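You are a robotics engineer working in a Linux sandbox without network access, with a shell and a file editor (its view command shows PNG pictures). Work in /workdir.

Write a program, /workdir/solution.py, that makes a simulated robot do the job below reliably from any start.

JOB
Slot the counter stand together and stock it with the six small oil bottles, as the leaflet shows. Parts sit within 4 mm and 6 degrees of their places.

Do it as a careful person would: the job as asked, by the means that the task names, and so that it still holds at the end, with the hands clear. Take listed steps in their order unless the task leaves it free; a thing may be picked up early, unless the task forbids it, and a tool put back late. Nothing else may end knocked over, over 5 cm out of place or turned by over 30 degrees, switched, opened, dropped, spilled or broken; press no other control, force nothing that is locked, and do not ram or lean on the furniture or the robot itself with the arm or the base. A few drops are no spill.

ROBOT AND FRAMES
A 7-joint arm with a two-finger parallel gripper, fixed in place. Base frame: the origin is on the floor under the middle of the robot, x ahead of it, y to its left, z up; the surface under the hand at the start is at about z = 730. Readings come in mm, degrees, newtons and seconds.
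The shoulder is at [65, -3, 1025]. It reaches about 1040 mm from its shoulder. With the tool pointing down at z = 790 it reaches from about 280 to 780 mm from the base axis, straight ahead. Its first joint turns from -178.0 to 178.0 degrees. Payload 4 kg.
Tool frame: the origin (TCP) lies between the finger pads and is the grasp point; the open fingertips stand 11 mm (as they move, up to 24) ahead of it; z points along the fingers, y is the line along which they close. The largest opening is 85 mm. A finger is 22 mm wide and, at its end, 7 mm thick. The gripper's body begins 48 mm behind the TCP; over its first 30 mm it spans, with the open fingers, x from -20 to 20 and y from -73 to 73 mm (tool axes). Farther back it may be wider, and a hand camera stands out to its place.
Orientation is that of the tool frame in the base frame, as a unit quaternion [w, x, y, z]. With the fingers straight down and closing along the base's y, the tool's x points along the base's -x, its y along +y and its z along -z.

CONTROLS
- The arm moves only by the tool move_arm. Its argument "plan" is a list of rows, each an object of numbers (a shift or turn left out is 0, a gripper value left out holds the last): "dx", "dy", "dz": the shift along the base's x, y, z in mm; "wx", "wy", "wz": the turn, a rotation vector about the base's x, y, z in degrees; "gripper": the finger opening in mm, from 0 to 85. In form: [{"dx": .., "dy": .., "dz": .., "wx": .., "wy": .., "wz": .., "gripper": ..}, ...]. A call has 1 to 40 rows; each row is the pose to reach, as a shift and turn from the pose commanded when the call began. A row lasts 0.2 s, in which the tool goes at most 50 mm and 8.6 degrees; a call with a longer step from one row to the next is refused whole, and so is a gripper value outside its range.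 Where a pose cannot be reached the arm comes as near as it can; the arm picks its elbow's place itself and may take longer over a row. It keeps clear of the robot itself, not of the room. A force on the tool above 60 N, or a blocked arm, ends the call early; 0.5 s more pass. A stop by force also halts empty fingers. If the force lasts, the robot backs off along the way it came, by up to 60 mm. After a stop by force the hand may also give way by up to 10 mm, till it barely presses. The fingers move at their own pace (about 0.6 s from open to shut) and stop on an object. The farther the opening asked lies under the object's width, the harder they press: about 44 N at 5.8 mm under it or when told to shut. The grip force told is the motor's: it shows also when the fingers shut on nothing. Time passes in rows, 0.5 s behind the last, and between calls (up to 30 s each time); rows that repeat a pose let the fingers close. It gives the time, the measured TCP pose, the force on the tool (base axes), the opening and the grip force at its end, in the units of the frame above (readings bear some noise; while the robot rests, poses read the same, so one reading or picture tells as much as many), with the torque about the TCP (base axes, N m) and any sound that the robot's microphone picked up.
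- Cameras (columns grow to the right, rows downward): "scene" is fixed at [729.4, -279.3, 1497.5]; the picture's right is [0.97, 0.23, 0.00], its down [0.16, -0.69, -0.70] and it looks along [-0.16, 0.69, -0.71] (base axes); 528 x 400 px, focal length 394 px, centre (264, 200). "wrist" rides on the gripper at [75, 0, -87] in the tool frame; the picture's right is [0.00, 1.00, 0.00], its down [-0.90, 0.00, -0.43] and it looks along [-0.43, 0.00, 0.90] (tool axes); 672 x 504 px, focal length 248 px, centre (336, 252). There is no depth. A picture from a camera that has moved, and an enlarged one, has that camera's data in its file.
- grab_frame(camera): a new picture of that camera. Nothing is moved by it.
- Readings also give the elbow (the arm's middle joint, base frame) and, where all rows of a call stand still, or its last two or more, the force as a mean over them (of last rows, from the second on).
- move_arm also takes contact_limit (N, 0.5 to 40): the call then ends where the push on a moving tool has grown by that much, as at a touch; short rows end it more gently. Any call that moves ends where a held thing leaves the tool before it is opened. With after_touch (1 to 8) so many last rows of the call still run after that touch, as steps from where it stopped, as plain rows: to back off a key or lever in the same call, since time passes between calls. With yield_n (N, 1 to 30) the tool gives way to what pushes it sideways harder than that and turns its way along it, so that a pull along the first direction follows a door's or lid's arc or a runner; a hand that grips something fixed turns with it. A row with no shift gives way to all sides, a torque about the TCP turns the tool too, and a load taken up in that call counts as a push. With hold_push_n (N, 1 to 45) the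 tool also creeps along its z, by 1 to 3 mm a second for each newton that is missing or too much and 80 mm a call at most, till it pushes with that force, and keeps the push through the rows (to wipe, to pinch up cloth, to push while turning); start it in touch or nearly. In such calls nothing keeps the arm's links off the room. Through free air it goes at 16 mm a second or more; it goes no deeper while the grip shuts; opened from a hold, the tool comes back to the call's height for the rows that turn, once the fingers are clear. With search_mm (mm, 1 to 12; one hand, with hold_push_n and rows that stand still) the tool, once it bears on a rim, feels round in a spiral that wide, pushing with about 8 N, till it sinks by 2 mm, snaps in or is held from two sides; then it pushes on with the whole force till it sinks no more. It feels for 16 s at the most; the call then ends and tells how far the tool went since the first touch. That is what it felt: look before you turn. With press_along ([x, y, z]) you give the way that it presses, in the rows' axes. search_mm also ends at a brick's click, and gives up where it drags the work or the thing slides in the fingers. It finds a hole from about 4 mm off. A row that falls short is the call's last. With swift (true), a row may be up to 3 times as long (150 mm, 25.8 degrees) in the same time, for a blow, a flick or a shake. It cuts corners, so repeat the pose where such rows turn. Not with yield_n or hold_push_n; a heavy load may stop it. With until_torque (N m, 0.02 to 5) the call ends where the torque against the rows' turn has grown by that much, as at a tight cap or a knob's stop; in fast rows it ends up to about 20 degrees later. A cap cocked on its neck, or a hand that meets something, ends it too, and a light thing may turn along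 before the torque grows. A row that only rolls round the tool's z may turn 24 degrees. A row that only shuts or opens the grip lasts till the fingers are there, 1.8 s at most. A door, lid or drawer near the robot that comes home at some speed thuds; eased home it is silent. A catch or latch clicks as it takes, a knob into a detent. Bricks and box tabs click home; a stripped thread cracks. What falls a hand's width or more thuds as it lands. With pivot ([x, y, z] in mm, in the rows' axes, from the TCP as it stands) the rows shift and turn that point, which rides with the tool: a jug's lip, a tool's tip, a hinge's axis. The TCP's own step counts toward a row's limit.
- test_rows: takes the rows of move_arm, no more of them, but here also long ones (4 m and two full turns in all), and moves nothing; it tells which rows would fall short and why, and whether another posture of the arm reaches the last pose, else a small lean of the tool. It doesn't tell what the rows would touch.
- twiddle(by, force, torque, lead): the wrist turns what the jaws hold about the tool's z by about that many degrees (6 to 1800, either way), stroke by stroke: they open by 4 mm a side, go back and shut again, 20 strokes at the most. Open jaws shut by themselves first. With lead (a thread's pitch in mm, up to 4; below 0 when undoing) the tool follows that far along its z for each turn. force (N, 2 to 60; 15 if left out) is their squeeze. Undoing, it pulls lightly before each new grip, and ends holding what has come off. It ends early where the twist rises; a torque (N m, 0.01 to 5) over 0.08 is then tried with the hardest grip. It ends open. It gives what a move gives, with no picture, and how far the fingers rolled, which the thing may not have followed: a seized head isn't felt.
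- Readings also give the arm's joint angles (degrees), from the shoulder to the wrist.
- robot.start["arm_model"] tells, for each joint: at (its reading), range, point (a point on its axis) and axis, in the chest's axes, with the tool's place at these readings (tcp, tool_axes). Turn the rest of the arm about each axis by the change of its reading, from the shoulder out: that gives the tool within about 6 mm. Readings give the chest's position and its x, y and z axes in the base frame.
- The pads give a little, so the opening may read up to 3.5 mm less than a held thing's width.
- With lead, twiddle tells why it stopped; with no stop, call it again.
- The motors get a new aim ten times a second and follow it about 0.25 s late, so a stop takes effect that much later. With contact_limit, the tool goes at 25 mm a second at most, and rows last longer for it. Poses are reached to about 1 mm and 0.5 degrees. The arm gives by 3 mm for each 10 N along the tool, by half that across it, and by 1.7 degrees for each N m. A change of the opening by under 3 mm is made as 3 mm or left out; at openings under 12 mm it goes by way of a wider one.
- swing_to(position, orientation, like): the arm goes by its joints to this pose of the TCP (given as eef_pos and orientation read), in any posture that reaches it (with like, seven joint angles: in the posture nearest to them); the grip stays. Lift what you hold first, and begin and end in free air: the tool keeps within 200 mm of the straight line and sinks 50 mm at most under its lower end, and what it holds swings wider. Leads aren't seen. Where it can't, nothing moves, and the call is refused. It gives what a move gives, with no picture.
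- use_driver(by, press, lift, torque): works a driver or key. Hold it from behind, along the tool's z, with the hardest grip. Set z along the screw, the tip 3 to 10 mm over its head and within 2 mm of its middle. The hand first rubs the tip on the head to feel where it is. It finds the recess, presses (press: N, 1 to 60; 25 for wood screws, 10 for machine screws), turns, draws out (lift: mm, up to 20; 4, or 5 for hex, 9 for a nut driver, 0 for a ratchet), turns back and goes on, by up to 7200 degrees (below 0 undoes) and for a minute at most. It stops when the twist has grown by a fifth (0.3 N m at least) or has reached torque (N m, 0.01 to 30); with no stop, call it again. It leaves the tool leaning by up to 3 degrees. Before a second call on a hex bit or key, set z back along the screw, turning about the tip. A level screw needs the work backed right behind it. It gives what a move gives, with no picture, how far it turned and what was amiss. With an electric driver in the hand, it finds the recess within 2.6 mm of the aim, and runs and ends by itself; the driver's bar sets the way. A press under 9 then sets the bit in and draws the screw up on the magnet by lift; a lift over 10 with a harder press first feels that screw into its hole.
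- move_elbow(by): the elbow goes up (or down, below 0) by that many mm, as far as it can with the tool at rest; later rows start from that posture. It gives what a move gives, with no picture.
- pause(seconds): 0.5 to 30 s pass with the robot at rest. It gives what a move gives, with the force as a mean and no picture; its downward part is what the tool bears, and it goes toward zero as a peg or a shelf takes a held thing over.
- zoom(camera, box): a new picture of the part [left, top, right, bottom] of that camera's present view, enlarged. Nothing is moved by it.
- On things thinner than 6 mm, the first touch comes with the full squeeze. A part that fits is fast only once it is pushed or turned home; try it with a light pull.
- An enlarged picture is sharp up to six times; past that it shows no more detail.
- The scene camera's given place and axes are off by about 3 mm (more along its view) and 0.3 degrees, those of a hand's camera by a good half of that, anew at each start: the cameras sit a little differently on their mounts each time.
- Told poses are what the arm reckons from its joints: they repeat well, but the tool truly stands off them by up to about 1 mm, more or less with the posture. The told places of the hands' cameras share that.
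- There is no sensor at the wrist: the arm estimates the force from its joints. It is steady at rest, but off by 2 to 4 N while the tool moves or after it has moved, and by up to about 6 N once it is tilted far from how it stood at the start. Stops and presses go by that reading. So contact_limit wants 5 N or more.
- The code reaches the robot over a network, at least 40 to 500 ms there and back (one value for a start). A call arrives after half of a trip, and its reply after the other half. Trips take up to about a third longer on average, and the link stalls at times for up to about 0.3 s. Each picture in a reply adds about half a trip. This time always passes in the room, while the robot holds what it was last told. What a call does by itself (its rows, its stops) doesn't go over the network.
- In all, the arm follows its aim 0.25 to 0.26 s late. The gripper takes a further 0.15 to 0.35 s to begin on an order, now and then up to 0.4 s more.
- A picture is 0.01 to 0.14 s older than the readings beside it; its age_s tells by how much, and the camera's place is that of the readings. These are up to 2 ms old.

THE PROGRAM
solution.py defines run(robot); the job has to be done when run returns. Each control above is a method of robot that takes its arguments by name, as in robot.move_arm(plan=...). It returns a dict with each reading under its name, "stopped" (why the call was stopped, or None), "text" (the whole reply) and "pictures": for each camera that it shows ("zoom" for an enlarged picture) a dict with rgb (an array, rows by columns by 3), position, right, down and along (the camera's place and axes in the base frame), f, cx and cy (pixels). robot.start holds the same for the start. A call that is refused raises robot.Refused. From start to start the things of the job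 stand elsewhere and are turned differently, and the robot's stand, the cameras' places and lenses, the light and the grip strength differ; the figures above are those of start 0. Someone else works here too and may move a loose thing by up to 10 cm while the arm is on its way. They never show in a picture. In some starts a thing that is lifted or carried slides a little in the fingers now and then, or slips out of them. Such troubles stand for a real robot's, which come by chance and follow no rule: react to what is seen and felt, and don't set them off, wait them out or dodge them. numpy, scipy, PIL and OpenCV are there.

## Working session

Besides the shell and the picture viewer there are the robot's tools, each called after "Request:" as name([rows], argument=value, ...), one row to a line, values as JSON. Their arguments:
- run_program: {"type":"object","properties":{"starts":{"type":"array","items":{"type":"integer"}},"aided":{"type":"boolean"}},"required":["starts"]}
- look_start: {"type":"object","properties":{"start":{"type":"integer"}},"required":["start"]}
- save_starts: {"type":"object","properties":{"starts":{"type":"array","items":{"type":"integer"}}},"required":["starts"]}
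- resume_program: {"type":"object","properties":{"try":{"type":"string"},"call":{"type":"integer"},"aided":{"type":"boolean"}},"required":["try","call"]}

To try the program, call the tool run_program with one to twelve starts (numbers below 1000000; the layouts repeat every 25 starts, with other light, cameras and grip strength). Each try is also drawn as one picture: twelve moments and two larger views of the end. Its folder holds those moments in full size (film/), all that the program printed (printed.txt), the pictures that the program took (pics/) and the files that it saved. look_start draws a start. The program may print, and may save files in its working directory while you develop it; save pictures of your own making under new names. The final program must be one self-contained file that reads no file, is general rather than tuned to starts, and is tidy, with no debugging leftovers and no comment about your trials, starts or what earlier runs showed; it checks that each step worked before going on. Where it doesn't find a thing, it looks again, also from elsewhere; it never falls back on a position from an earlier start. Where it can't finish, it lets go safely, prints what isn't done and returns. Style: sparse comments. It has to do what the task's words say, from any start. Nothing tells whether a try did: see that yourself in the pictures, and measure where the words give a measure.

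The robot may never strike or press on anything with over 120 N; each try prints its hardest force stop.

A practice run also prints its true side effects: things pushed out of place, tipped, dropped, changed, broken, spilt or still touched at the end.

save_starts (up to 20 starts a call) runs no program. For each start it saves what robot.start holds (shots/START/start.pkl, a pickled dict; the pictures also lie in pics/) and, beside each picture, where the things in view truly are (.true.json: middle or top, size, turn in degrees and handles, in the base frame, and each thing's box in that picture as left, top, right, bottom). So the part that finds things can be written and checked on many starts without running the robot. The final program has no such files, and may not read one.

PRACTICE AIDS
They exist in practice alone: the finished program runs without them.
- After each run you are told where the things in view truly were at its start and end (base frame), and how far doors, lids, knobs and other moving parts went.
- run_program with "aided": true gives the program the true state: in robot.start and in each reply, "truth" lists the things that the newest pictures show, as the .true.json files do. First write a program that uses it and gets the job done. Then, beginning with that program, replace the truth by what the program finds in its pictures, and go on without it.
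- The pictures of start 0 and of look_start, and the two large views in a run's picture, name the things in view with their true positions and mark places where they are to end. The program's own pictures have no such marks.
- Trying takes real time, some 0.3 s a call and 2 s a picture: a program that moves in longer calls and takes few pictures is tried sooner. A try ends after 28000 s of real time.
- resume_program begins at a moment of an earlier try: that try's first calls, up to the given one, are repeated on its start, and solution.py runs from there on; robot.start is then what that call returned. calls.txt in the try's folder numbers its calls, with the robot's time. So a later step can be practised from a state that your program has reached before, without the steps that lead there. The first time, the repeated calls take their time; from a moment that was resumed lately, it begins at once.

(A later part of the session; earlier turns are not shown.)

Request:
run_program(starts=[29,31,33,25,32], aided=true)

```text
start 29: the program ran to its end; ended at 2159 s after 1140 calls; force stops 0; side effects: none; picture: runs/035_start29/film.png
truly, at the start (base frame, mm): stand foot middle [599.0, 266.0, 740.0], turned -137.0 degrees; side panel middle [462.0, 429.0, 845.0], turned -27.0 degrees; side panel middle [731.0, 159.0, 845.0], turned -52.0 degrees; cross brace middle [425.0, 449.0, 760.0], turned 63.0 degrees; yellow price rail middle [388.0, 468.0, 756.0], turned 63.0 degrees; green price rail middle [783.0, 93.0, 756.0], turned 38.0 degrees; sign board middle [757.0, 126.0, 769.0], turned 38.0 degrees; bottle shelf middle [340.0, 274.0, 736.0], turned -46.0 degrees; small palm oil bottle middle [212.0, 414.0, 788.0], turned -150.0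 degrees; small palm oil bottle middle [130.0, 422.0, 788.0], turned -30.0 degrees; small palm oil bottle middle [337.0, 614.0, 788.0], turned 58.0 degrees; bottle shelf middle [529.0, 38.0, 736.0], turned -55.0 degrees; small coconut oil bottle middle [664.0, -75.0, 788.0], turned 4.0 degrees; small coconut oil bottle middle [955.0, 192.0, 788.0], turned 159.0 degrees; small coconut oil bottle middle [896.0, 58.0, 788.0], turned 172.0 degrees; pan rest middle [134.0, 516.0, 807.0], turned -135.0 degrees
truly, at the end (base frame, mm): stand foot middle [598.0, 267.0, 740.0], turned -137.0 degrees; side panel middle [668.0, 332.0, 841.0], turned -137.0 degrees; side panel middle [529.0, 202.0, 842.0], turned -137.0 degrees; cross brace middle [625.0, 238.0, 786.0], turned 43.0 degrees; yellow price rail middle [546.0, 324.0, 796.0], turned -137.0 degrees; green price rail middle [598.0, 267.0, 838.0], turned 43.0 degrees; sign board middle [652.0, 210.0, 947.0], turned 43.0 degrees; bottle shelf middle [572.0, 295.0, 770.0], turned 43.0 degrees; small palm oil bottle middle [571.0, 294.0, 828.0], turned 160.0 degrees; small palm oil bottle middle [531.0, 256.0, 828.0], turned -109.0 degrees; small palm oil bottle middle [614.0, 334.0, 828.0], turned 18.0 degrees; bottle shelf middle [625.0, 238.0, 812.0], turned 43.0 degrees; small coconut oil bottle middle [626.0, 238.0, 870.0], turned 65.0 degrees; small coconut oil bottle middle [667.0, 279.0, 870.0], turned 174.0 degrees; small coconut oil bottle middle [584.0, 199.0, 870.0], turned -130.0 degrees; board holder middle [423.0, 449.0, 742.0], turned -28.0 degrees
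["[60|271] TROUBLE dropped ('green rail', array([600.37, 267.3 , 940.19]))", "[85|376] TROUBLE dropped ('yellow rail', array([423.06, 435.6 , 796.81]))", "[129|574] TROUBLE dropped ('green bottle', array([653.23,  21.29, 870.24]))", "[155|694] TROUBLE dropped ('green bottle', array([834.98,  85.74, 834.3 ]))", "[174|780] TROUBLE dropped ('yellow bottle', array([615.54, 333.83, 892.46]))", "[203|918] TROUBLE a part slipped out of the fingers ('yellow bottle', array([130.46, 422. "] 14 done
views 256 time 2159.1 cpu 237 MB 426

start 31: the program ran to its end; ended at 4627 s after 2445 calls; force stops 0; side effects: none; picture: runs/035_start31/film.png
truly, at the start (base frame, mm): stand foot middle [502.0, 337.0, 740.0], turned -50.0 degrees; side panel middle [352.0, 458.0, 845.0], turned -40.0 degrees; side panel middle [621.0, 145.0, 845.0], turned -44.0 degrees; cross brace middle [320.0, 486.0, 760.0], turned 50.0 degrees; yellow price rail middle [288.0, 513.0, 756.0], turned 50.0 degrees; green price rail middle [682.0, 86.0, 756.0], turned 46.0 degrees; sign board middle [652.0, 115.0, 769.0], turned 46.0 degrees; bottle shelf middle [283.0, 289.0, 736.0], turned -40.0 degrees; small palm oil bottle middle [179.0, 640.0, 788.0], turned 96.0 degrees; small palm oil bottle middle [142.0, 406.0, 788.0], turned -166.0 degrees; small palm oil bottle middle [169.0, 476.0, 788.0], turned -80.0 degrees; bottle shelf middle [459.0, 111.0, 736.0], turned -42.0 degrees; small coconut oil bottle middle [821.0, 229.0, 788.0], turned 119.0 degrees; small coconut oil bottle middle [741.0, 346.0, 788.0], turned 96.0 degrees; small coconut oil bottle middle [775.0, 59.0, 788.0], turned 158.0 degrees; board holder middle [320.0, 486.0, 742.0], turned -40.0 degrees
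truly, at the end (base frame, mm): stand foot middle [510.0, 347.0, 740.0], turned -53.0 degrees; side panel middle [453.0, 423.0, 841.0], turned -53.0 degrees; side panel middle [567.0, 271.0, 842.0], turned -53.0 degrees; cross brace middle [541.0, 371.0, 786.0], turned 127.0 degrees; yellow price rail middle [447.0, 300.0, 796.0], turned 127.0 degrees; green price rail middle [510.0, 347.0, 838.0], turned -53.0 degrees; sign board middle [360.0, 325.0, 787.0], turned -121.0 degrees; bottle shelf middle [479.0, 324.0, 770.0], turned 127.0 degrees; small palm oil bottle middle [411.0, 509.0, 760.0], turned 139.0 degrees; small palm oil bottle middle [479.0, 324.0, 828.0], turned 126.0 degrees; small palm oil bottle middle [445.0, 369.0, 828.0], turned -123.0 degrees; bottle shelf middle [542.0, 371.0, 812.0], turned -53.0 degrees; small coconut oil bottle middle [729.0, 357.0, 749.0], turned 107.0 degrees; small coconut oil bottle middle [542.0, 372.0, 870.0], turned 64.0 degrees; small coconut oil bottle middle [509.0, 417.0, 870.0], turned 52.0 degrees; board holder middle [321.0, 485.0, 742.0], turned -40.0 degrees
gave up green bottle
gave up yellow bottle
gave up sign board
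Stopped: the hand cannot rise
Stopped: the hand cannot rise
["[62|302] TROUBLE dropped ('green rail', array([630.08, 158.53, 841.3 ]))", "[106|500] TROUBLE dropped ('yellow rail', array([319.27, 468.13, 833.91]))", "[150|698] TROUBLE dropped ('green bottle', array([529.72, 363.53, 981.03]))", "[171|790] TROUBLE dropped ('green bottle', array([671.18, 189.72, 919.16]))", '[201|925] TROUBLE the arm was stopped: it fell short None', '[217|981] TROUBLE the arm was stopped: it fell short None'] 11 done
views 570 time 4627.2 cpu 457 MB 473

start 33: the program ran to its end; ended at 2678 s after 1267 calls; force stops 0; side effects: none; picture: runs/035_start33/film.png
truly, at the start (base frame, mm): stand foot middle [581.0, 236.0, 740.0], turned -42.0 degrees; side panel middle [368.0, 350.0, 845.0], turned -40.0 degrees; side panel middle [653.0, 72.0, 845.0], turned -48.0 degrees; cross brace middle [336.0, 377.0, 760.0], turned 50.0 degrees; yellow price rail middle [304.0, 404.0, 756.0], turned 50.0 degrees; green price rail middle [709.0, 10.0, 756.0], turned 42.0 degrees; sign board middle [681.0, 41.0, 769.0], turned 42.0 degrees; bottle shelf middle [331.0, 161.0, 736.0], turned -37.0 degrees; small palm oil bottle middle [156.0, 388.0, 788.0], turned 10.0 degrees; small palm oil bottle middle [487.0, 430.0, 788.0], turned 109.0 degrees; small palm oil bottle middle [207.0, 499.0, 788.0], turned 101.0 degrees; bottle shelf middle [520.0, -23.0, 736.0], turned -46.0 degrees; small coconut oil bottle middle [718.0, -82.0, 788.0], turned -137.0 degrees; small coconut oil bottle middle [859.0, 84.0, 788.0], turned -33.0 degrees; small coconut oil bottle middle [828.0, 182.0, 788.0], turned -121.0 degrees; board holder middle [681.0, 41.0, 742.0], turned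 -48.0 degrees
truly, at the end (base frame, mm): stand foot middle [581.0, 235.0, 740.0], turned -42.0 degrees; side panel middle [510.0, 299.0, 841.0], turned -42.0 degrees; side panel middle [652.0, 172.0, 842.0], turned -42.0 degrees; cross brace middle [607.0, 265.0, 786.0], turned -42.0 degrees; yellow price rail middle [529.0, 177.0, 796.0], turned -42.0 degrees; green price rail middle [581.0, 236.0, 838.0], turned 138.0 degrees; sign board middle [633.0, 294.0, 947.0], turned 138.0 degrees; bottle shelf middle [555.0, 206.0, 770.0], turned -42.0 degrees; small palm oil bottle middle [555.0, 206.0, 828.0], turned -92.0 degrees; small palm oil bottle middle [513.0, 244.0, 828.0], turned 96.0 degrees; small palm oil bottle middle [598.0, 169.0, 828.0], turned -66.0 degrees; bottle shelf middle [607.0, 265.0, 812.0], turned -42.0 degrees; small coconut oil bottle middle [649.0, 228.0, 870.0], turned -135.0 degrees; small coconut oil bottle middle [606.0, 264.0, 870.0], turned -47.0 degrees; small coconut oil bottle middle [564.0, 301.0, 870.0], turned -87.0 degrees; board holder middle [681.0, 42.0, 742.0], turned -48.0 degrees
["[54|236] TROUBLE dropped ('green rail', array([678.37,  62.31, 840.9 ]))", "[110|472] TROUBLE dropped ('yellow rail', array([463.33, 241.85, 891.9 ]))", "[154|672] TROUBLE dropped ('green bottle', array([780.16, 139.35, 943.34]))", "[173|758] TROUBLE dropped ('green bottle', array([712.43, -60.35, 827.94]))", "[192|844] TROUBLE dropped ('yellow bottle', array([507.45, 267.84, 936.58]))", "[220|970] TROUBLE dropped ('yellow bottle', array([448.4 , 294.89, 937.26]))"] 14 done
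views 289 time 2677.2 cpu 244 MB 418

start 25: the program ran to its end; ended at 3964 s after 1947 calls; force stops 0; side effects: none; picture: runs/035_start25/film.png
truly, at the start (base frame, mm): stand foot middle [587.0, 397.0, 740.0], turned -54.0 degrees; side panel middle [444.0, 526.0, 845.0], turned -34.0 degrees; side panel middle [686.0, 240.0, 845.0], turned -55.0 degrees; cross brace middle [409.0, 549.0, 760.0], turned 56.0 degrees; yellow price rail middle [375.0, 573.0, 756.0], turned 56.0 degrees; green price rail middle [734.0, 171.0, 756.0], turned 35.0 degrees; sign board middle [710.0, 206.0, 769.0], turned 35.0 degrees; bottle shelf middle [330.0, 312.0, 736.0], turned -54.0 degrees; small palm oil bottle middle [219.0, 440.0, 788.0], turned 34.0 degrees; small palm oil bottle middle [343.0, 675.0, 788.0], turned 120.0 degrees; small palm oil bottle middle [278.0, 570.0, 788.0], turned 38.0 degrees; bottle shelf middle [520.0, 136.0, 736.0], turned -40.0 degrees; small coconut oil bottle middle [715.0, 55.0, 788.0], turned -65.0 degrees; small coconut oil bottle middle [880.0, 211.0, 788.0], turned 134.0 degrees; small coconut oil bottle middle [614.0, 17.0, 788.0], turned -113.0 degrees; board holder middle [409.0, 549.0, 742.0], turned -34.0 degrees
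truly, at the end (base frame, mm): stand foot middle [508.0, 356.0, 740.0], turned -53.0 degrees; side panel middle [450.0, 432.0, 841.0], turned -53.0 degrees; side panel middle [565.0, 281.0, 841.0], turned -53.0 degrees; cross brace middle [539.0, 380.0, 786.0], turned 127.0 degrees; yellow price rail middle [446.0, 309.0, 796.0], turned 127.0 degrees; green price rail middle [508.0, 357.0, 838.0], turned -53.0 degrees; sign board middle [415.0, 402.0, 810.0], turned 141.0 degrees; bottle shelf middle [477.0, 333.0, 770.0], turned -53.0 degrees; small palm oil bottle middle [445.0, 346.0, 817.0], turned -25.0 degrees; small palm oil bottle middle [298.0, 422.0, 749.0], turned -31.0 degrees; small palm oil bottle middle [482.0, 329.0, 829.0], turned -19.0 degrees; bottle shelf middle [539.0, 380.0, 812.0], turned -53.0 degrees; small coconut oil bottle middle [539.0, 381.0, 870.0], turned 72.0 degrees; small coconut oil bottle middle [573.0, 335.0, 870.0], turned -100.0 degrees; small coconut oil bottle middle [506.0, 426.0, 870.0], turned -66.0 degrees; board holder middle [410.0, 549.0, 742.0], turned -34.0 degrees
gave up yellow bottle
gave up sign board
Stopped: the hand cannot rise
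Stopped: the hand cannot rise
['[18|63] TROUBLE the stand is not where it was None', "[82|401] TROUBLE dropped ('green rail', array([522.32, 344.48, 913.8 ]))", "[131|615] TROUBLE dropped ('yellow rail', array([420.62, 398.75, 893.81]))", "[161|746] TROUBLE dropped ('green bottle', array([637.59, 198.84, 882.45]))", "[187|868] TROUBLE dropped ('green bottle', array([ 571.49,  335.48, 1031.04]))", "[213|990] TROUBLE dropped ('yellow bottle', array([306.12, 416.84, 861.85]))"] 12 done
views 430 time 3964.0 cpu 500 MB 451

start 32: the program ran to its end; ended at 3455 s after 1793 calls; force stops 0; side effects: none; picture: runs/035_start32/film.png
truly, at the start (base frame, mm): stand foot middle [558.0, 303.0, 740.0], turned -44.0 degrees; side panel middle [414.0, 405.0, 845.0], turned -51.0 degrees; side panel middle [637.0, 101.0, 845.0], turned -61.0 degrees; cross brace middle [387.0, 438.0, 760.0], turned 39.0 degrees; yellow price rail middle [360.0, 470.0, 756.0], turned 39.0 degrees; green price rail middle [677.0, 28.0, 756.0], turned 29.0 degrees; sign board middle [657.0, 65.0, 769.0], turned 29.0 degrees; bottle shelf middle [312.0, 231.0, 736.0], turned -44.0 degrees; small palm oil bottle middle [262.0, 481.0, 788.0], turned 52.0 degrees; small palm oil bottle middle [195.0, 536.0, 788.0], turned -48.0 degrees; small palm oil bottle middle [449.0, 206.0, 788.0], turned -116.0 degrees; bottle shelf middle [560.0, -86.0, 736.0], turned -48.0 degrees; small coconut oil bottle middle [780.0, 171.0, 788.0], turned 132.0 degrees; small coconut oil bottle middle [678.0, -79.0, 788.0], turned 131.0 degrees; small coconut oil bottle middle [829.0, 95.0, 788.0], turned -54.0 degrees; pan rest middle [63.0, 516.0, 807.0], turned -135.0 degrees
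truly, at the end (base frame, mm): stand foot middle [556.0, 301.0, 740.0], turned -43.0 degrees; side panel middle [487.0, 366.0, 842.0], turned -43.0 degrees; side panel middle [625.0, 235.0, 841.0], turned -43.0 degrees; cross brace middle [583.0, 329.0, 786.0], turned -43.0 degrees; yellow price rail middle [503.0, 244.0, 796.0], turned 137.0 degrees; green price rail middle [556.0, 300.0, 838.0], turned -43.0 degrees; sign board middle [610.0, 357.0, 947.0], turned 136.0 degrees; bottle shelf middle [529.0, 272.0, 770.0], turned -43.0 degrees; small palm oil bottle middle [529.0, 272.0, 828.0], turned -7.0 degrees; small palm oil bottle middle [572.0, 232.0, 828.0], turned -130.0 degrees; small palm oil bottle middle [487.0, 310.0, 828.0], turned -113.0 degrees; bottle shelf middle [583.0, 329.0, 812.0], turned -44.0 degrees; small coconut oil bottle middle [624.0, 290.0, 871.0], turned 137.0 degrees; small coconut oil bottle middle [636.0, 196.0, 790.0], turned 160.0 degrees; small coconut oil bottle middle [957.0, 410.0, 749.0], turned 42.0 degrees; board holder middle [657.0, 59.0, 742.0], turned -61.0 degrees
gave up green bottle
gave up green bottle
["[60|274] TROUBLE dropped ('green rail', array([594.54, 217.42, 885.62]))", "[86|378] TROUBLE dropped ('yellow rail', array([391.22, 422.31, 805.92]))", "[130|578] TROUBLE dropped ('green bottle', array([ 602.68,  311.8 , 1006.06]))", '[239|1175] TROUBLE the green bottle was not gripped None', "[249|1218] TROUBLE dropped ('green bottle', array([640.2 , 172.13, 926.85]))", '[266|1284] TROUBLE the green bottle was not gripped None'] 12 done
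views 378 time 3454.9 cpu 353 MB 427
```

```bash
cd /workdir; ls; ls dev; wc -l dev/*.py; cat dev/sum.sh; cat dev/lg.sh
```

```text
dev
pics
runs
shots
solution.py
start0
tab.py
a_geom.py
b_shapes.py
base.py
build.py
c_vision.py
d_arm.py
e_plan.py
exp.py
f_site.py
g_job.py
hd.py
lg.sh
lib.py
mont.py
p_A.py
p_B.py
p_brace.py
p_drop.py
p_mon.py
p_sing.py
p_three.py
p_x1.py
p_x2.py
sum.sh
t_cal.py
t_cal2.py
t_col.py
t_det.py
t_fit.py
t_plan.py
t_tumble.py
tr.py
util.py
vw.py
x_motion0.py
z_dbg.py
    66 dev/a_geom.py
   254 dev/b_shapes.py
    60 dev/base.py
    11 dev/build.py
   340 dev/c_vision.py
   183 dev/d_arm.py
   203 dev/e_plan.py
    16 dev/exp.py
   354 dev/f_site.py
   532 dev/g_job.py
     9 dev/hd.py
    26 dev/lib.py
    11 dev/mont.py
     1 dev/p_A.py
     1 dev/p_B.py
    55 dev/p_brace.py
    51 dev/p_drop.py
    77 dev/p_mon.py
    16 dev/p_sing.py
    13 dev/p_three.py
    32 dev/p_x1.py
    38 dev/p_x2.py
    26 dev/t_cal.py
    20 dev/t_cal2.py
    42 dev/t_col.py
    10 dev/t_det.py
    23 dev/t_fit.py
    40 dev/t_plan.py
    42 dev/t_tumble.py
    20 dev/tr.py
    21 dev/util.py
    12 dev/vw.py
    38 dev/x_motion0.py
    87 dev/z_dbg.py
  2730 total
#!/bin/bash
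/workdir/dev/lg.sh $1 "${2:-X DROP|X GIVE|TROUBLE|stage (drag|end|aside|lodged)|examined|AMISS|restand}" 260 | python3 -c "
import sys,re
for l in sys.stdin:
    if 'TROUBLE dropped' in l: continue
    l=re.sub(r'examined ([a-z ]+) \[(.*?)\]',lambda m:'EX '+m[1]+' '+str(max(map(float,m[2].split()))),l.strip())
    l=re.sub(r'(\d{2,})\.\d+',r'\1',l.replace('array','').replace('np.float64',''))
    print(l[:${3:-120}])"
#!/bin/bash
# lg.sh RUN [grep -E pattern]
for f in /workdir/runs/$1*/log.txt; do echo "== $f"; grep -v ' miss ' $f | grep -E "${2:-.}" | sed 's/  */ /g; s/\[ /[/g; s/ \]/]/g' | cut -c1-${3:-150}; done
```

```bash
cd /workdir; cat dev/a_geom.py dev/b_shapes.py dev/d_arm.py
```

```text
"""Slot the counter stand together and stock it, as its leaflet shows.

Parts are found by colour, placed by fitting their outlines to wrist pictures,
measured again in the fingers, and set in with a guarded descent.
Poses are 4x4 matrices in mm. A part's frame has its origin at the middle of
its underside, x along its length and y across the faces that are gripped.
"""
import collections
import contextlib
import functools
import itertools

import cv2
import numpy as np
from scipy import ndimage
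from scipy.optimize import least_squares
from scipy.spatial.transform import Rotation

inv = np.linalg.inv
norm = np.linalg.norm


def frame(x=0., y=0., z=0., yaw=0., pitch=0.):
    T = np.eye(4)
    T[:3, :3] = Rotation.from_euler('ZY', [yaw, pitch], degrees=True).as_matrix()
    T[:3, 3] = x, y, z
    return T


def twist(v):
    """Pose from a shift in mm and a rotation vector in degrees."""
    T = np.eye(4)
    T[:3, :3] = cv2.Rodrigues(np.radians(np.array(v[3:], float)))[0]
    T[:3, 3] = v[:3]
    return T


def untwist(T):
    return np.r_[T[:3, 3], Rotation.from_matrix(T[:3, :3]).as_rotvec(degrees=True)]


def apply(T, points):
    return np.asarray(points, float) @ T[:3, :3].T + T[:3, 3]


def shifted(T, x=0., y=0., z=0.):
    T = T.copy()
    T[:3, 3] += x, y, z
    return T


def yaw_of(T):
    return np.degrees(np.arctan2(T[1, 0], T[0, 0]))


def wrap(angle):
    return (angle + 180.) % 360. - 180.


FINGERS_DOWN = np.diag([1., -1., -1., 1.])


def tool_at(x, y, z, side, lean=0.):
    """Fingers down with the camera toward the bearing `side`; with lean they point that way too."""
    return frame(x, y, z, side, -lean) @ FINGERS_DOWN


# ---------------------------------------------------------------- shapes

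def edge(a, b, n1, n2, step=3.):
    """Samples along an edge: point, direction and the normals of the two faces."""
    a, b = np.array(a, float), np.array(b, float)
    length = norm(b - a)
    if length < 3.5:
        return []
    n = max(1, int((length - 2) / step))
    return [(a + (b - a) * (1 + (length - 2) * (i + .5) / n) / length, (b - a) / length, n1, n2)
            for i in range(n)]


def prism(profile, axis, low, high):
    """Edges of a counter-clockwise outline drawn out along the axis (1: y, 2: z)."""
    def lift(p, c):
        return np.insert(np.array(p, float), axis, c)
    pts = np.array(profile, float)
    runs = np.roll(pts, -1, 0) - pts
    normals = runs[:, ::-1] * (1, -1) / norm(runs, axis=1)[:, None]
    out = []
    for i, p in enumerate(pts):
        side = lift(normals[i], 0)
        for c, way in ((low, -1), (high, 1)):
            out += edge(lift(p, c), lift(p + runs[i], c), side, lift((0, 0), way))
        out += edge(lift(p, low), lift(p, high), lift(normals[i - 1], 0), side, (high - low) / 7)
    return out


def circle(x, radius, z, n, outward=1, up=1):
    out = []
    for a in np.arange(n) * 2 * np.pi / n:
        r = np.array([np.cos(a), np.sin(a), 0.])
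        out.append((r * radius + (x, 0, z), np.array([-r[1], r[0], 0.]), r * outward, np.array([0., 0., up])))
    return out


def rectangle(x0, x1, y0, y1):
    return [(x0, y0), (x1, y0), (x1, y1), (x0, y1)]


def corners(box):
    return np.array(list(itertools.product(*np.reshape(box, (3, 2)))), float)


def grid(xs, ys, zs):
    return list(itertools.product(xs, ys, zs))


def ring(radius, z, n):
    return [sample[0] for sample in circle(0, radius, z, n)]


def along_rim(profile, axis, level, depth):
    """Points that lie `depth` inside an outline (outside, if below 0), at a level on the axis."""
    outline, out = np.array(profile, np.float32), []
    for a, b in zip(outline, np.roll(outline, -1, 0)):
        n = round(norm(b - a) / 14)
        for t in (np.arange(n) + .5) / max(n, 1):
            p = a + (b - a) * t + (b - a)[::-1] * (-1, 1) / norm(b - a) * depth
            if cv2.pointPolygonTest(outline, tuple(map(float, p)), True) / depth > .9:
                out.append(np.insert(p, axis, level))
    return out


def wire(boxes, step=9.):
    """Points along the edges of boxes."""
    out = []
    for box in boxes:
        for a, b in itertools.combinations(corners(box), 2):
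            if np.count_nonzero(a != b) == 1:
                out.append(np.linspace(a, b, int(norm(b - a) / step) + 2))
    return np.vstack(out)


COLOURS = ('brown', 'red', 'blue', 'green', 'yellow', 'black', 'white')


class Shape:
    """Edges to fit, boxes (x0, x1, y0, y1, z0, z1) that fill the body, and points on and off its colour.

    `inside` and `outside` suit the part as it stands, seen from above; `on` and `off` suit any pose.
    """

    def __init__(self, name, colour, edges, boxes, inside=(), outside=(), on=(), off=()):
        self.name, self.colour = name, COLOURS.index(colour)
        self.points, self.tangents, self.n1, self.n2 = (np.array(c, float) for c in zip(*edges))
        self.colours = np.full(len(self.points), self.colour)
        self.boxes = np.array(boxes, float)
        self.wire, self.core = wire(self.boxes), wire(self.boxes + (1.5, -1.5) * 3)
        self.inside, self.outside, self.on, self.off = (np.array(p, float) for p in (inside, outside, on, off))
        self.low, self.high = self.boxes[:, 0::2].min(0), self.boxes[:, 1::2].max(0)
        self.middle = (self.low + self.high) / 2
        size = self.high - self.low
        self.radii = np.sqrt(size @ size - size ** 2) / 2
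        self.leeway = np.r_[7, 7, 7, np.minimum(np.degrees(7 / self.radii), 12)]
        self.rounds = []

    @staticmethod
    def joined(members):
        """One shape from (shape, pose) pairs that lie square to each other."""
        edges, boxes = [], []
        for shape, T in members:
            edges += zip(apply(T, shape.points), *(v @ T[:3, :3].T for v in (shape.tangents, shape.n1, shape.n2)))
            for box in shape.boxes:
                c = apply(T, corners(box))
                boxes.append(np.c_[c.min(0), c.max(0)].ravel())
        whole = Shape('stand', 'brown', edges, boxes)
        whole.colours = np.concatenate([shape.colours for shape, _ in members])
        return whole


SPAN, BOARD_END = 95., 113.
FOOT_HEIGHT, TAB, CAP = 20., 12., 11.8
POCKETS = (-57., 0., 57.)


def make_foot():
    edges = prism(rectangle(-125, 125, -95, 95), 2, 0, FOOT_HEIGHT)
    edges = [e for e in edges if e[0][2] > 1]
    for x in (-SPAN, SPAN):
        slot = rectangle(x - 5.1, x + 5.1, -45.6, 45.6)[::-1]
        edges += [e for e in prism(slot, 2, 0, FOOT_HEIGHT) if e[0][2] > FOOT_HEIGHT - 1]
    return Shape('foot', 'brown', edges, [(-125, 125, -95, 95, 0, FOOT_HEIGHT)],
                 grid((0, -60, 60, -118, 118), (0, -88, 88), (20,)),
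                 grid((-135, 135), (-80, 0, 80), (20,)) + grid((-110, -40, 40, 110), (-105, 105), (20,)))


def make_panel():
    def fork(x, top):
        return [(x + 11, top - 1.5), (x + 9.5, top), (x + 5.1, top), (x + 3.6, top - 1.5), (x + 3.6, top - 14),
                (x - 3.6, top - 14), (x - 3.6, top - 1.5), (x - 5.1, top), (x - 9.5, top), (x - 11, top - 1.5)]
    outline = ([(-89, TAB), (-45, TAB), (-45, 1.5), (-43.5, 0), (43.5, 0), (45, 1.5), (45, TAB), (89, TAB)]
               + fork(78, 207) + [(67, 74), (44.1, 74), (42.6, 72.5), (42.6, 47), (35.4, 47), (35.4, 72.5),
                                  (33.9, 74), (11, 74)] + fork(0, 112) + [(-11, 32), (-67, 32)] + fork(-78, 70))
    blocks = [(-45, 45, 0, TAB), (-89, 89, TAB, 32), (-89, -67, 32, 70), (-11, 11, 32, 112),
              (11, 67, 32, 74), (67, 89, 32, 207)]
    return Shape('side panel', 'red', prism(outline, 1, -4.5, 4.5),
                 [(x0, x1, -4.5, 4.5, z0, z1) for x0, x1, z0, z1 in blocks],
                 grid((25,), (0,), (65,)) + grid((-82, -40, 0, 40, 82), (0,), (22,)) + grid((-78,), (0,), (52,))
                 + grid((0,), (0,), (60, 92)) + grid((55,), (0,), (65,)) + grid((78,), (0,), (70, 110, 150, 188)),
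                 grid((-100,), (0,), (20, 65)) + grid((102,), (0,), (150, 205)) + grid((-78,), (-14, 14), (72,))
                 + grid((0,), (-14, 14), (114,)) + grid((78,), (-16, 16), (209,)),
                 along_rim(outline, 1, 0, 4), along_rim(outline, 1, 0, -7))


def make_board(name, colour, height, notch):
    outline = [(-BOARD_END, 0)]
    for x in (-SPAN, SPAN):
        outline += [(x - 6.6, 0), (x - 5.1, 1.5), (x - 5.1, notch), (x + 5.1, notch), (x + 5.1, 1.5), (x + 6.6, 0)]
    outline += [(BOARD_END, 0), (BOARD_END, height - 3), (BOARD_END - 3, height),
                (3 - BOARD_END, height), (-BOARD_END, height - 3)]
    return Shape(name, colour, prism(outline, 1, -3, 3), [(-BOARD_END, BOARD_END, -3, 3, 0, height)],
                 grid((0, -36, 36, -72, 72, -108, 108), (0,), (height - 3, height - 12)),
                 grid((-122, 122), (0,), (height, height - 10)) + grid((-90, 0, 90), (-14, 14), (height + 4,)),
                 along_rim(outline, 1, 0, 3), along_rim(outline, 1, 0, -5))


def make_shelf():
    outline = rectangle(-105, 105, -27, 27)
    edges = prism(outline, 2, 6, 12)
    for x in POCKETS:
        edges += circle(x, 20.5, 12, 36, outward=-1)
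    return Shape('shelf', 'white', edges, [(-105, 105, -27, 27, 6, 12), (-90, 90, -27, 27, 0, 6)],
                 grid((28, -28, -99, 99), (0, -21, 21), (12,)),
                 grid((-113, 113), (-15, 15), (12,)) + grid((-90, -30, 30, 90), (-35, 35), (12,)),
                 along_rim(outline, 2, 9, 3), along_rim(outline, 2, 9, -7))


def make_bottle(name, colour):
    edges = circle(0, CAP, 115.7, 48) + circle(0, 19.2, 38, 48, up=0) + circle(0, 19.2, 74, 48, up=0)
    boxes = [(-a, a, -b, b, 0, 90) for a, b in ((18, 6), (13.4, 13.4), (6, 18))]
    boxes += [(-a, a, -b, b, 90, 115.5) for a, b in ((11, 4), (8.2, 8.2), (4, 11))]
    shape = Shape(name, colour, edges, boxes, [(0, 0, 114), (0, 0, 106), (0, 0, 56)] + ring(8, 116, 6),
                  ring(27, 116, 10), ring(8, 106, 6) + ring(8, 112, 6) + ring(14, 44, 6) + ring(14, 68, 6),
                  ring(20, 111, 8) + ring(6, 125, 4) + ring(28, 56, 8))
    shape.rounds, shape.leeway[5] = [(CAP, 102, 115), (19.2, 39, 73)], 0
    return shape


FOOT, PANEL, SHELF = make_foot(), make_panel(), make_shelf()
BRACE = make_board('cross brace', 'blue', 36, 18)
GREEN_RAIL = make_board('green rail', 'green', 28, 12)
YELLOW_RAIL = make_board('yellow rail', 'yellow', 28, 12)
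SIGN = make_board('sign board', 'black', 55, 12)
BOARDS = (BRACE, SIGN, GREEN_RAIL, YELLOW_RAIL)
GREEN_BOTTLE = make_bottle('green bottle', 'green')
YELLOW_BOTTLE = make_bottle('yellow bottle', 'yellow')
RACK = Shape('rack', 'white', prism(rectangle(-50, 50, -60, 60), 2, 0, 12),
             [(-50, 50, -60, 60, 0, 12), (-41, -29, -60, 60, 12, 24), (29, 41, -60, 60, 12, 24)])


def fingertip(width):
    """How far the fingertips stand ahead of the TCP."""
    return np.sqrt(57. ** 2 - (width / 2 - 6) ** 2) - 32.8


class Body:
    """The hand at one opening, as boxes in the tool frame: all of it, or what its camera can see."""
    colour = None

    def __init__(self, width, whole):
        tip, h = fingertip(width), width / 2
        finger = [(11, h, h + 7.5, tip - 38, tip), (11, h + 7, h + 14, tip - 40, tip - 6),
                  (20, max(h - 16, min(h, 6)), h + 15, -70, tip - 37), (14, h + 14, h + 24, tip - 58, tip - 39),
                  (14, h + 20, h + 32, tip - 62, tip - 45), (12, 20, h / 2 + 48, -70, tip - 55),
                  (12, 20, max(64, h + 31), -95, tip - 68)]
        boxes = [(-x, x, *sorted((side * y0, side * y1)), z0, z1) for x, y0, y1, z0, z1 in finger for side in (1, -1)]
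        boxes.append((-20, 20, -20, 20, -78, -48))
        if whole:
            boxes += [(-a, a, -b, b, -300, -78) for a, b in ((45, 20), (35, 35), (20, 45))]
            boxes += [(-68, -38, -19, 19, -112, -72), (56, 97, -19, 19, -122, -76), (40, 86, -47, 47, -205, -138)]
        else:
            boxes.append((-68, 38, -38, 38, -112, -74))
        self.boxes = np.array(boxes, float)
        self.wire = wire(self.boxes)


@functools.lru_cache(None)
def body(width, whole=True):
    return Body(width, whole)


class Thing:
    def __init__(self, shape, pose):
        self.shape, self.pose = shape, pose

    def points(self):
        return apply(self.pose, self.shape.wire)

    def middle(self):
        return apply(self.pose, self.shape.middle)

    def overlaps(self, other):
        return box_distance(apply(inv(other.pose) @ self.pose, self.shape.core), other.shape.boxes) < -.5


def box_distance(points, boxes):
    beyond = np.maximum(boxes[:, 0::2] - points[:, None], points[:, None] - boxes[:, 1::2])
    return (norm(np.maximum(beyond, 0), axis=2) + np.minimum(beyond.max(2), 0)).min()


def gap(a, a_pose, b, b_pose, enough=30.):
    """The least distance between two bodies, up to `enough`."""
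    least, T = enough, inv(b_pose) @ a_pose
    for one, other, pose in ((a, b, T), (b, a, inv(T))):
        p = apply(pose, one.wire)
        low, high = other.boxes[:, 0::2].min(0), other.boxes[:, 1::2].max(0)
        p = p[np.all((p > low - least) & (p < high + least), axis=1)]
        if len(p):
            least = min(least, box_distance(p, other.boxes))
    return least



# ---------------------------------------------------------------- arm

SHOULDER = np.array([60., 0., 1025.])
UPPER_ARM, FOREARM, HAND, STRETCH = 421., 314., 309.5, 724.
MOUNT = frame(75, 0, -87, pitch=-25.5) @ frame(yaw=90)
TABLE, RACKED, OVERHEAD = 730., 742., 965.
GIVE = .65


class Trouble(Exception):
    pass


class Slipped(Trouble):
    pass


def bearing(T):
    return np.degrees(np.arctan2(T[1, 3] - SHOULDER[1], T[0, 3] - SHOULDER[0]))


def station(radius, angle, z, turn=0., lean=0.):
    """A tool pose by its distance and bearing from the shoulder."""
    x, y, _ = SHOULDER + apply(frame(yaw=angle), (radius, 0, 0))
    return tool_at(x, y, z, angle + turn, lean)


def heading(tool):
    return np.degrees(np.arctan2(tool[0, 1], -tool[1, 1]))


def posture(tool):
    """The joint angles at a tool pose, with the elbow up."""
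    wrist = apply(tool, (0, 0, -HAND)) - SHOULDER
    d = norm(wrist)
    upper, lower = (np.degrees(np.arccos(np.clip((a * a + d * d - b * b) / (2 * a * d), -1, 1)))
                    for a, b in ((UPPER_ARM, FOREARM), (FOREARM, UPPER_ARM)))
    first, sink = np.degrees(np.arctan2(wrist[1], wrist[0])), np.degrees(np.arccos(wrist[2] / d))
    hand = inv(frame(yaw=first, pitch=sink + lower)) @ tool
    fifth, sixth = np.degrees(np.arctan2(hand[1, 2], hand[0, 2])), np.degrees(np.arccos(np.clip(hand[2, 2], -1, 1)))
    seventh = wrap(180 - yaw_of(inv(frame(yaw=fifth, pitch=sixth)) @ hand))
    return np.array([first, sink - upper, 0, upper + lower, -fifth, sixth, seventh])


def tool_of(joints):
    return (frame(*SHOULDER, yaw=joints[0], pitch=joints[1]) @ frame(z=UPPER_ARM, pitch=joints[3])
            @ frame(z=FOREARM, yaw=-joints[4], pitch=joints[5]) @ frame(z=HAND, yaw=180 - joints[6]))


def slack(tool):
    """About how many mm the arm has to spare at a tool pose; below 0 where it cannot take it."""
    d, (fifth, sixth, seventh) = norm(apply(tool, (0, 0, -HAND)) - SHOULDER), np.abs(posture(tool)[4:])
    if sixth < 12:
        fifth, seventh = 0, abs(roll(tool))
    return min(STRETCH - d, d - 262, 4 * min(155 - fifth, 113 - sixth, 158 - seventh))


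def twisted(tool):
    """Whether the wrist is so far round at a pose that the shortest turn may run it into its stops."""
    fifth, sixth, _ = np.abs(posture(within_reach(tool))[4:])
    return fifth > 60 and sixth > 12 or abs(roll(tool)) > 140


def within_reach(tool):
    """The pose, drawn toward the robot as far as the arm's length asks."""
    wrist = apply(tool, (0, 0, -HAND)) - SHOULDER
    over = 1 - np.sqrt(max((STRETCH + 2) ** 2 - wrist[2] ** 2, 0)) / norm(wrist[:2])
    return shifted(tool, *(-max(over, 0) * wrist[:2]))


def roll(tool):
    return wrap(heading(tool) - bearing(tool))


def path(start, goal, step, turn=7.):
    """Poses from one tool pose to another, turning the way that the last joint has room for."""
    swing = roll(goal) - roll(start) + wrap(bearing(goal) - bearing(start))
    tilt = untwist(inv(start) @ frame(yaw=-swing) @ goal)[3:]
    shift = goal[:3, 3] - start[:3, 3]
    n = int(max(norm(shift) / step, (abs(swing) + norm(tilt)) / turn)) + 1
    poses = []
    for t in np.linspace(0, 1, n + 1)[1:]:
        T = frame(yaw=t * swing) @ start @ twist(np.r_[0, 0, 0, t * tilt])
        T[:3, 3] = start[:3, 3] + t * shift
        poses.append(T)
    return poses


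def arc(start, goal, step):
    """Poses along a straight line that turn as the joints do when these go evenly, clear of their stops."""
    a, b = posture(within_reach(start)), posture(within_reach(goal))
    shift = goal[:3, 3] - start[:3, 3]
    n = int(max(norm(shift) / step, (np.abs(b - a).sum() + 50) / 6)) + 1
    poses = []
    for t in np.linspace(0, 1, n + 1)[1:-1]:
        joints = a + t * (b - a)
        joints[5] += max(0, 55 - joints[5]) * min(1, abs(b - a)[4] / 120) * np.sin(np.pi * t)
        poses.append(tool_of(joints))
        poses[-1][:3, 3] = start[:3, 3] + t * shift
    return poses + [goal]


class Arm:
    """Moves the tool. Its pose is kept in step with the told pose of the wrist camera."""

    def __init__(self, robot):
        self.robot, self.offset = robot, np.zeros(3)
        self.note(robot.start)
        self.aim = self.pose

    def note(self, reply):
        w, x, y, z = reply['orientation']
        self.pose = frame(*(reply['eef_pos'] + self.offset))
        self.pose[:3, :3] = Rotation.from_quat([x, y, z, w]).as_matrix()
        self.width, self.joints = reply['gripper_width'], reply['joint angles']
        self.force, self.resting = np.array(reply['force']), False
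        self.reply = reply  #dbg
        return reply.get('stopped')

    def rest(self):
        if not self.resting:
            self.note(self.robot.pause(seconds=.5))
            self.resting = True

    def adopt(self, pose):
        change = pose[:3, 3] - self.pose[:3, 3]
        self.offset, self.aim, self.pose = self.offset + change, shifted(self.aim, *change), pose

    def follow(self, poses, **options):
        """Run through the poses; tells why the arm stopped early, if it did."""
        while poses:
            rows = [np.r_[T[:3, 3] - self.aim[:3, 3], untwist(T @ inv(self.aim))[3:]] for T in poses[:40]]
            rows = list(itertools.takewhile(lambda row: norm(row[3:]) < 150, rows))
            plan = [dict(zip(('dx', 'dy', 'dz', 'wx', 'wy', 'wz'), map(float, row))) for row in rows]
            stopped = self.note(self.robot.move_arm(plan=plan, **options))
            self.aim, poses = poses[len(rows) - 1], poses[len(rows):]
            miss = untwist(inv(self.aim) @ self.pose)
            log('      miss', self.pose[:3, 3] - self.aim[:3, 3], untwist(self.pose @ inv(self.aim))[3:], 'F', self.force, self.reply['torque'], 'j', self.joints, stopped or '')  #dbg
            if stopped:
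                self.aim = self.pose
                if 'left the tool' in stopped:
                    raise Slipped('a part slipped out of the fingers')
                return stopped
            if norm(miss[:3]) > 9 or norm(miss[3:]) > 4:
                return 'it fell short'
            if not options:
                self.aim = self.aim @ twist(.15 * miss)

    def run(self, poses):
        stopped = self.follow([within_reach(T) for T in poses])
        if stopped:
            raise Trouble(f'the arm was stopped: {stopped}')

    def go(self, goal, step=30.):
        self.run(path(self.aim, goal, step))

    def feel(self, goal, step, limit=8.):
        """Move till the goal or a touch; tells whether there was a touch."""
        return bool(self.follow(path(self.aim, goal, step, step), contact_limit=limit))

    def press_to(self, goal, limit):
        """Like feel, and then on sideways by what friction and give have left of the way."""
        aim = goal
        for _ in range(4):
            if self.feel(aim, 1.5, limit) or norm((goal - self.pose)[:2, 3]) < .5:
                return
            aim = shifted(aim, *(.7 * (goal - self.pose)[:2, 3]))

    def swing(self, goal, like):
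        """Go by the joints, into the posture that is nearest to `like`."""
        x, y, z, w = Rotation.from_matrix(goal[:3, :3]).as_quat().tolist()
        stopped = self.note(self.robot.swing_to(position=(goal[:3, 3] - self.offset).tolist(),
                                                orientation=[w, x, y, z], like=like.tolist()))
        self.aim = self.pose
        log('swing', self.joints, like.round(), untwist(inv(goal) @ self.pose), stopped or '')  #dbg
        if stopped:
            raise Trouble(f'the arm was stopped: {stopped}')

    def fingers(self, opening):
        stopped = self.note(self.robot.move_arm(plan=[{'gripper': float(opening)}]))
        log('      fingers', opening, self.width, stopped or '')  #dbg
```

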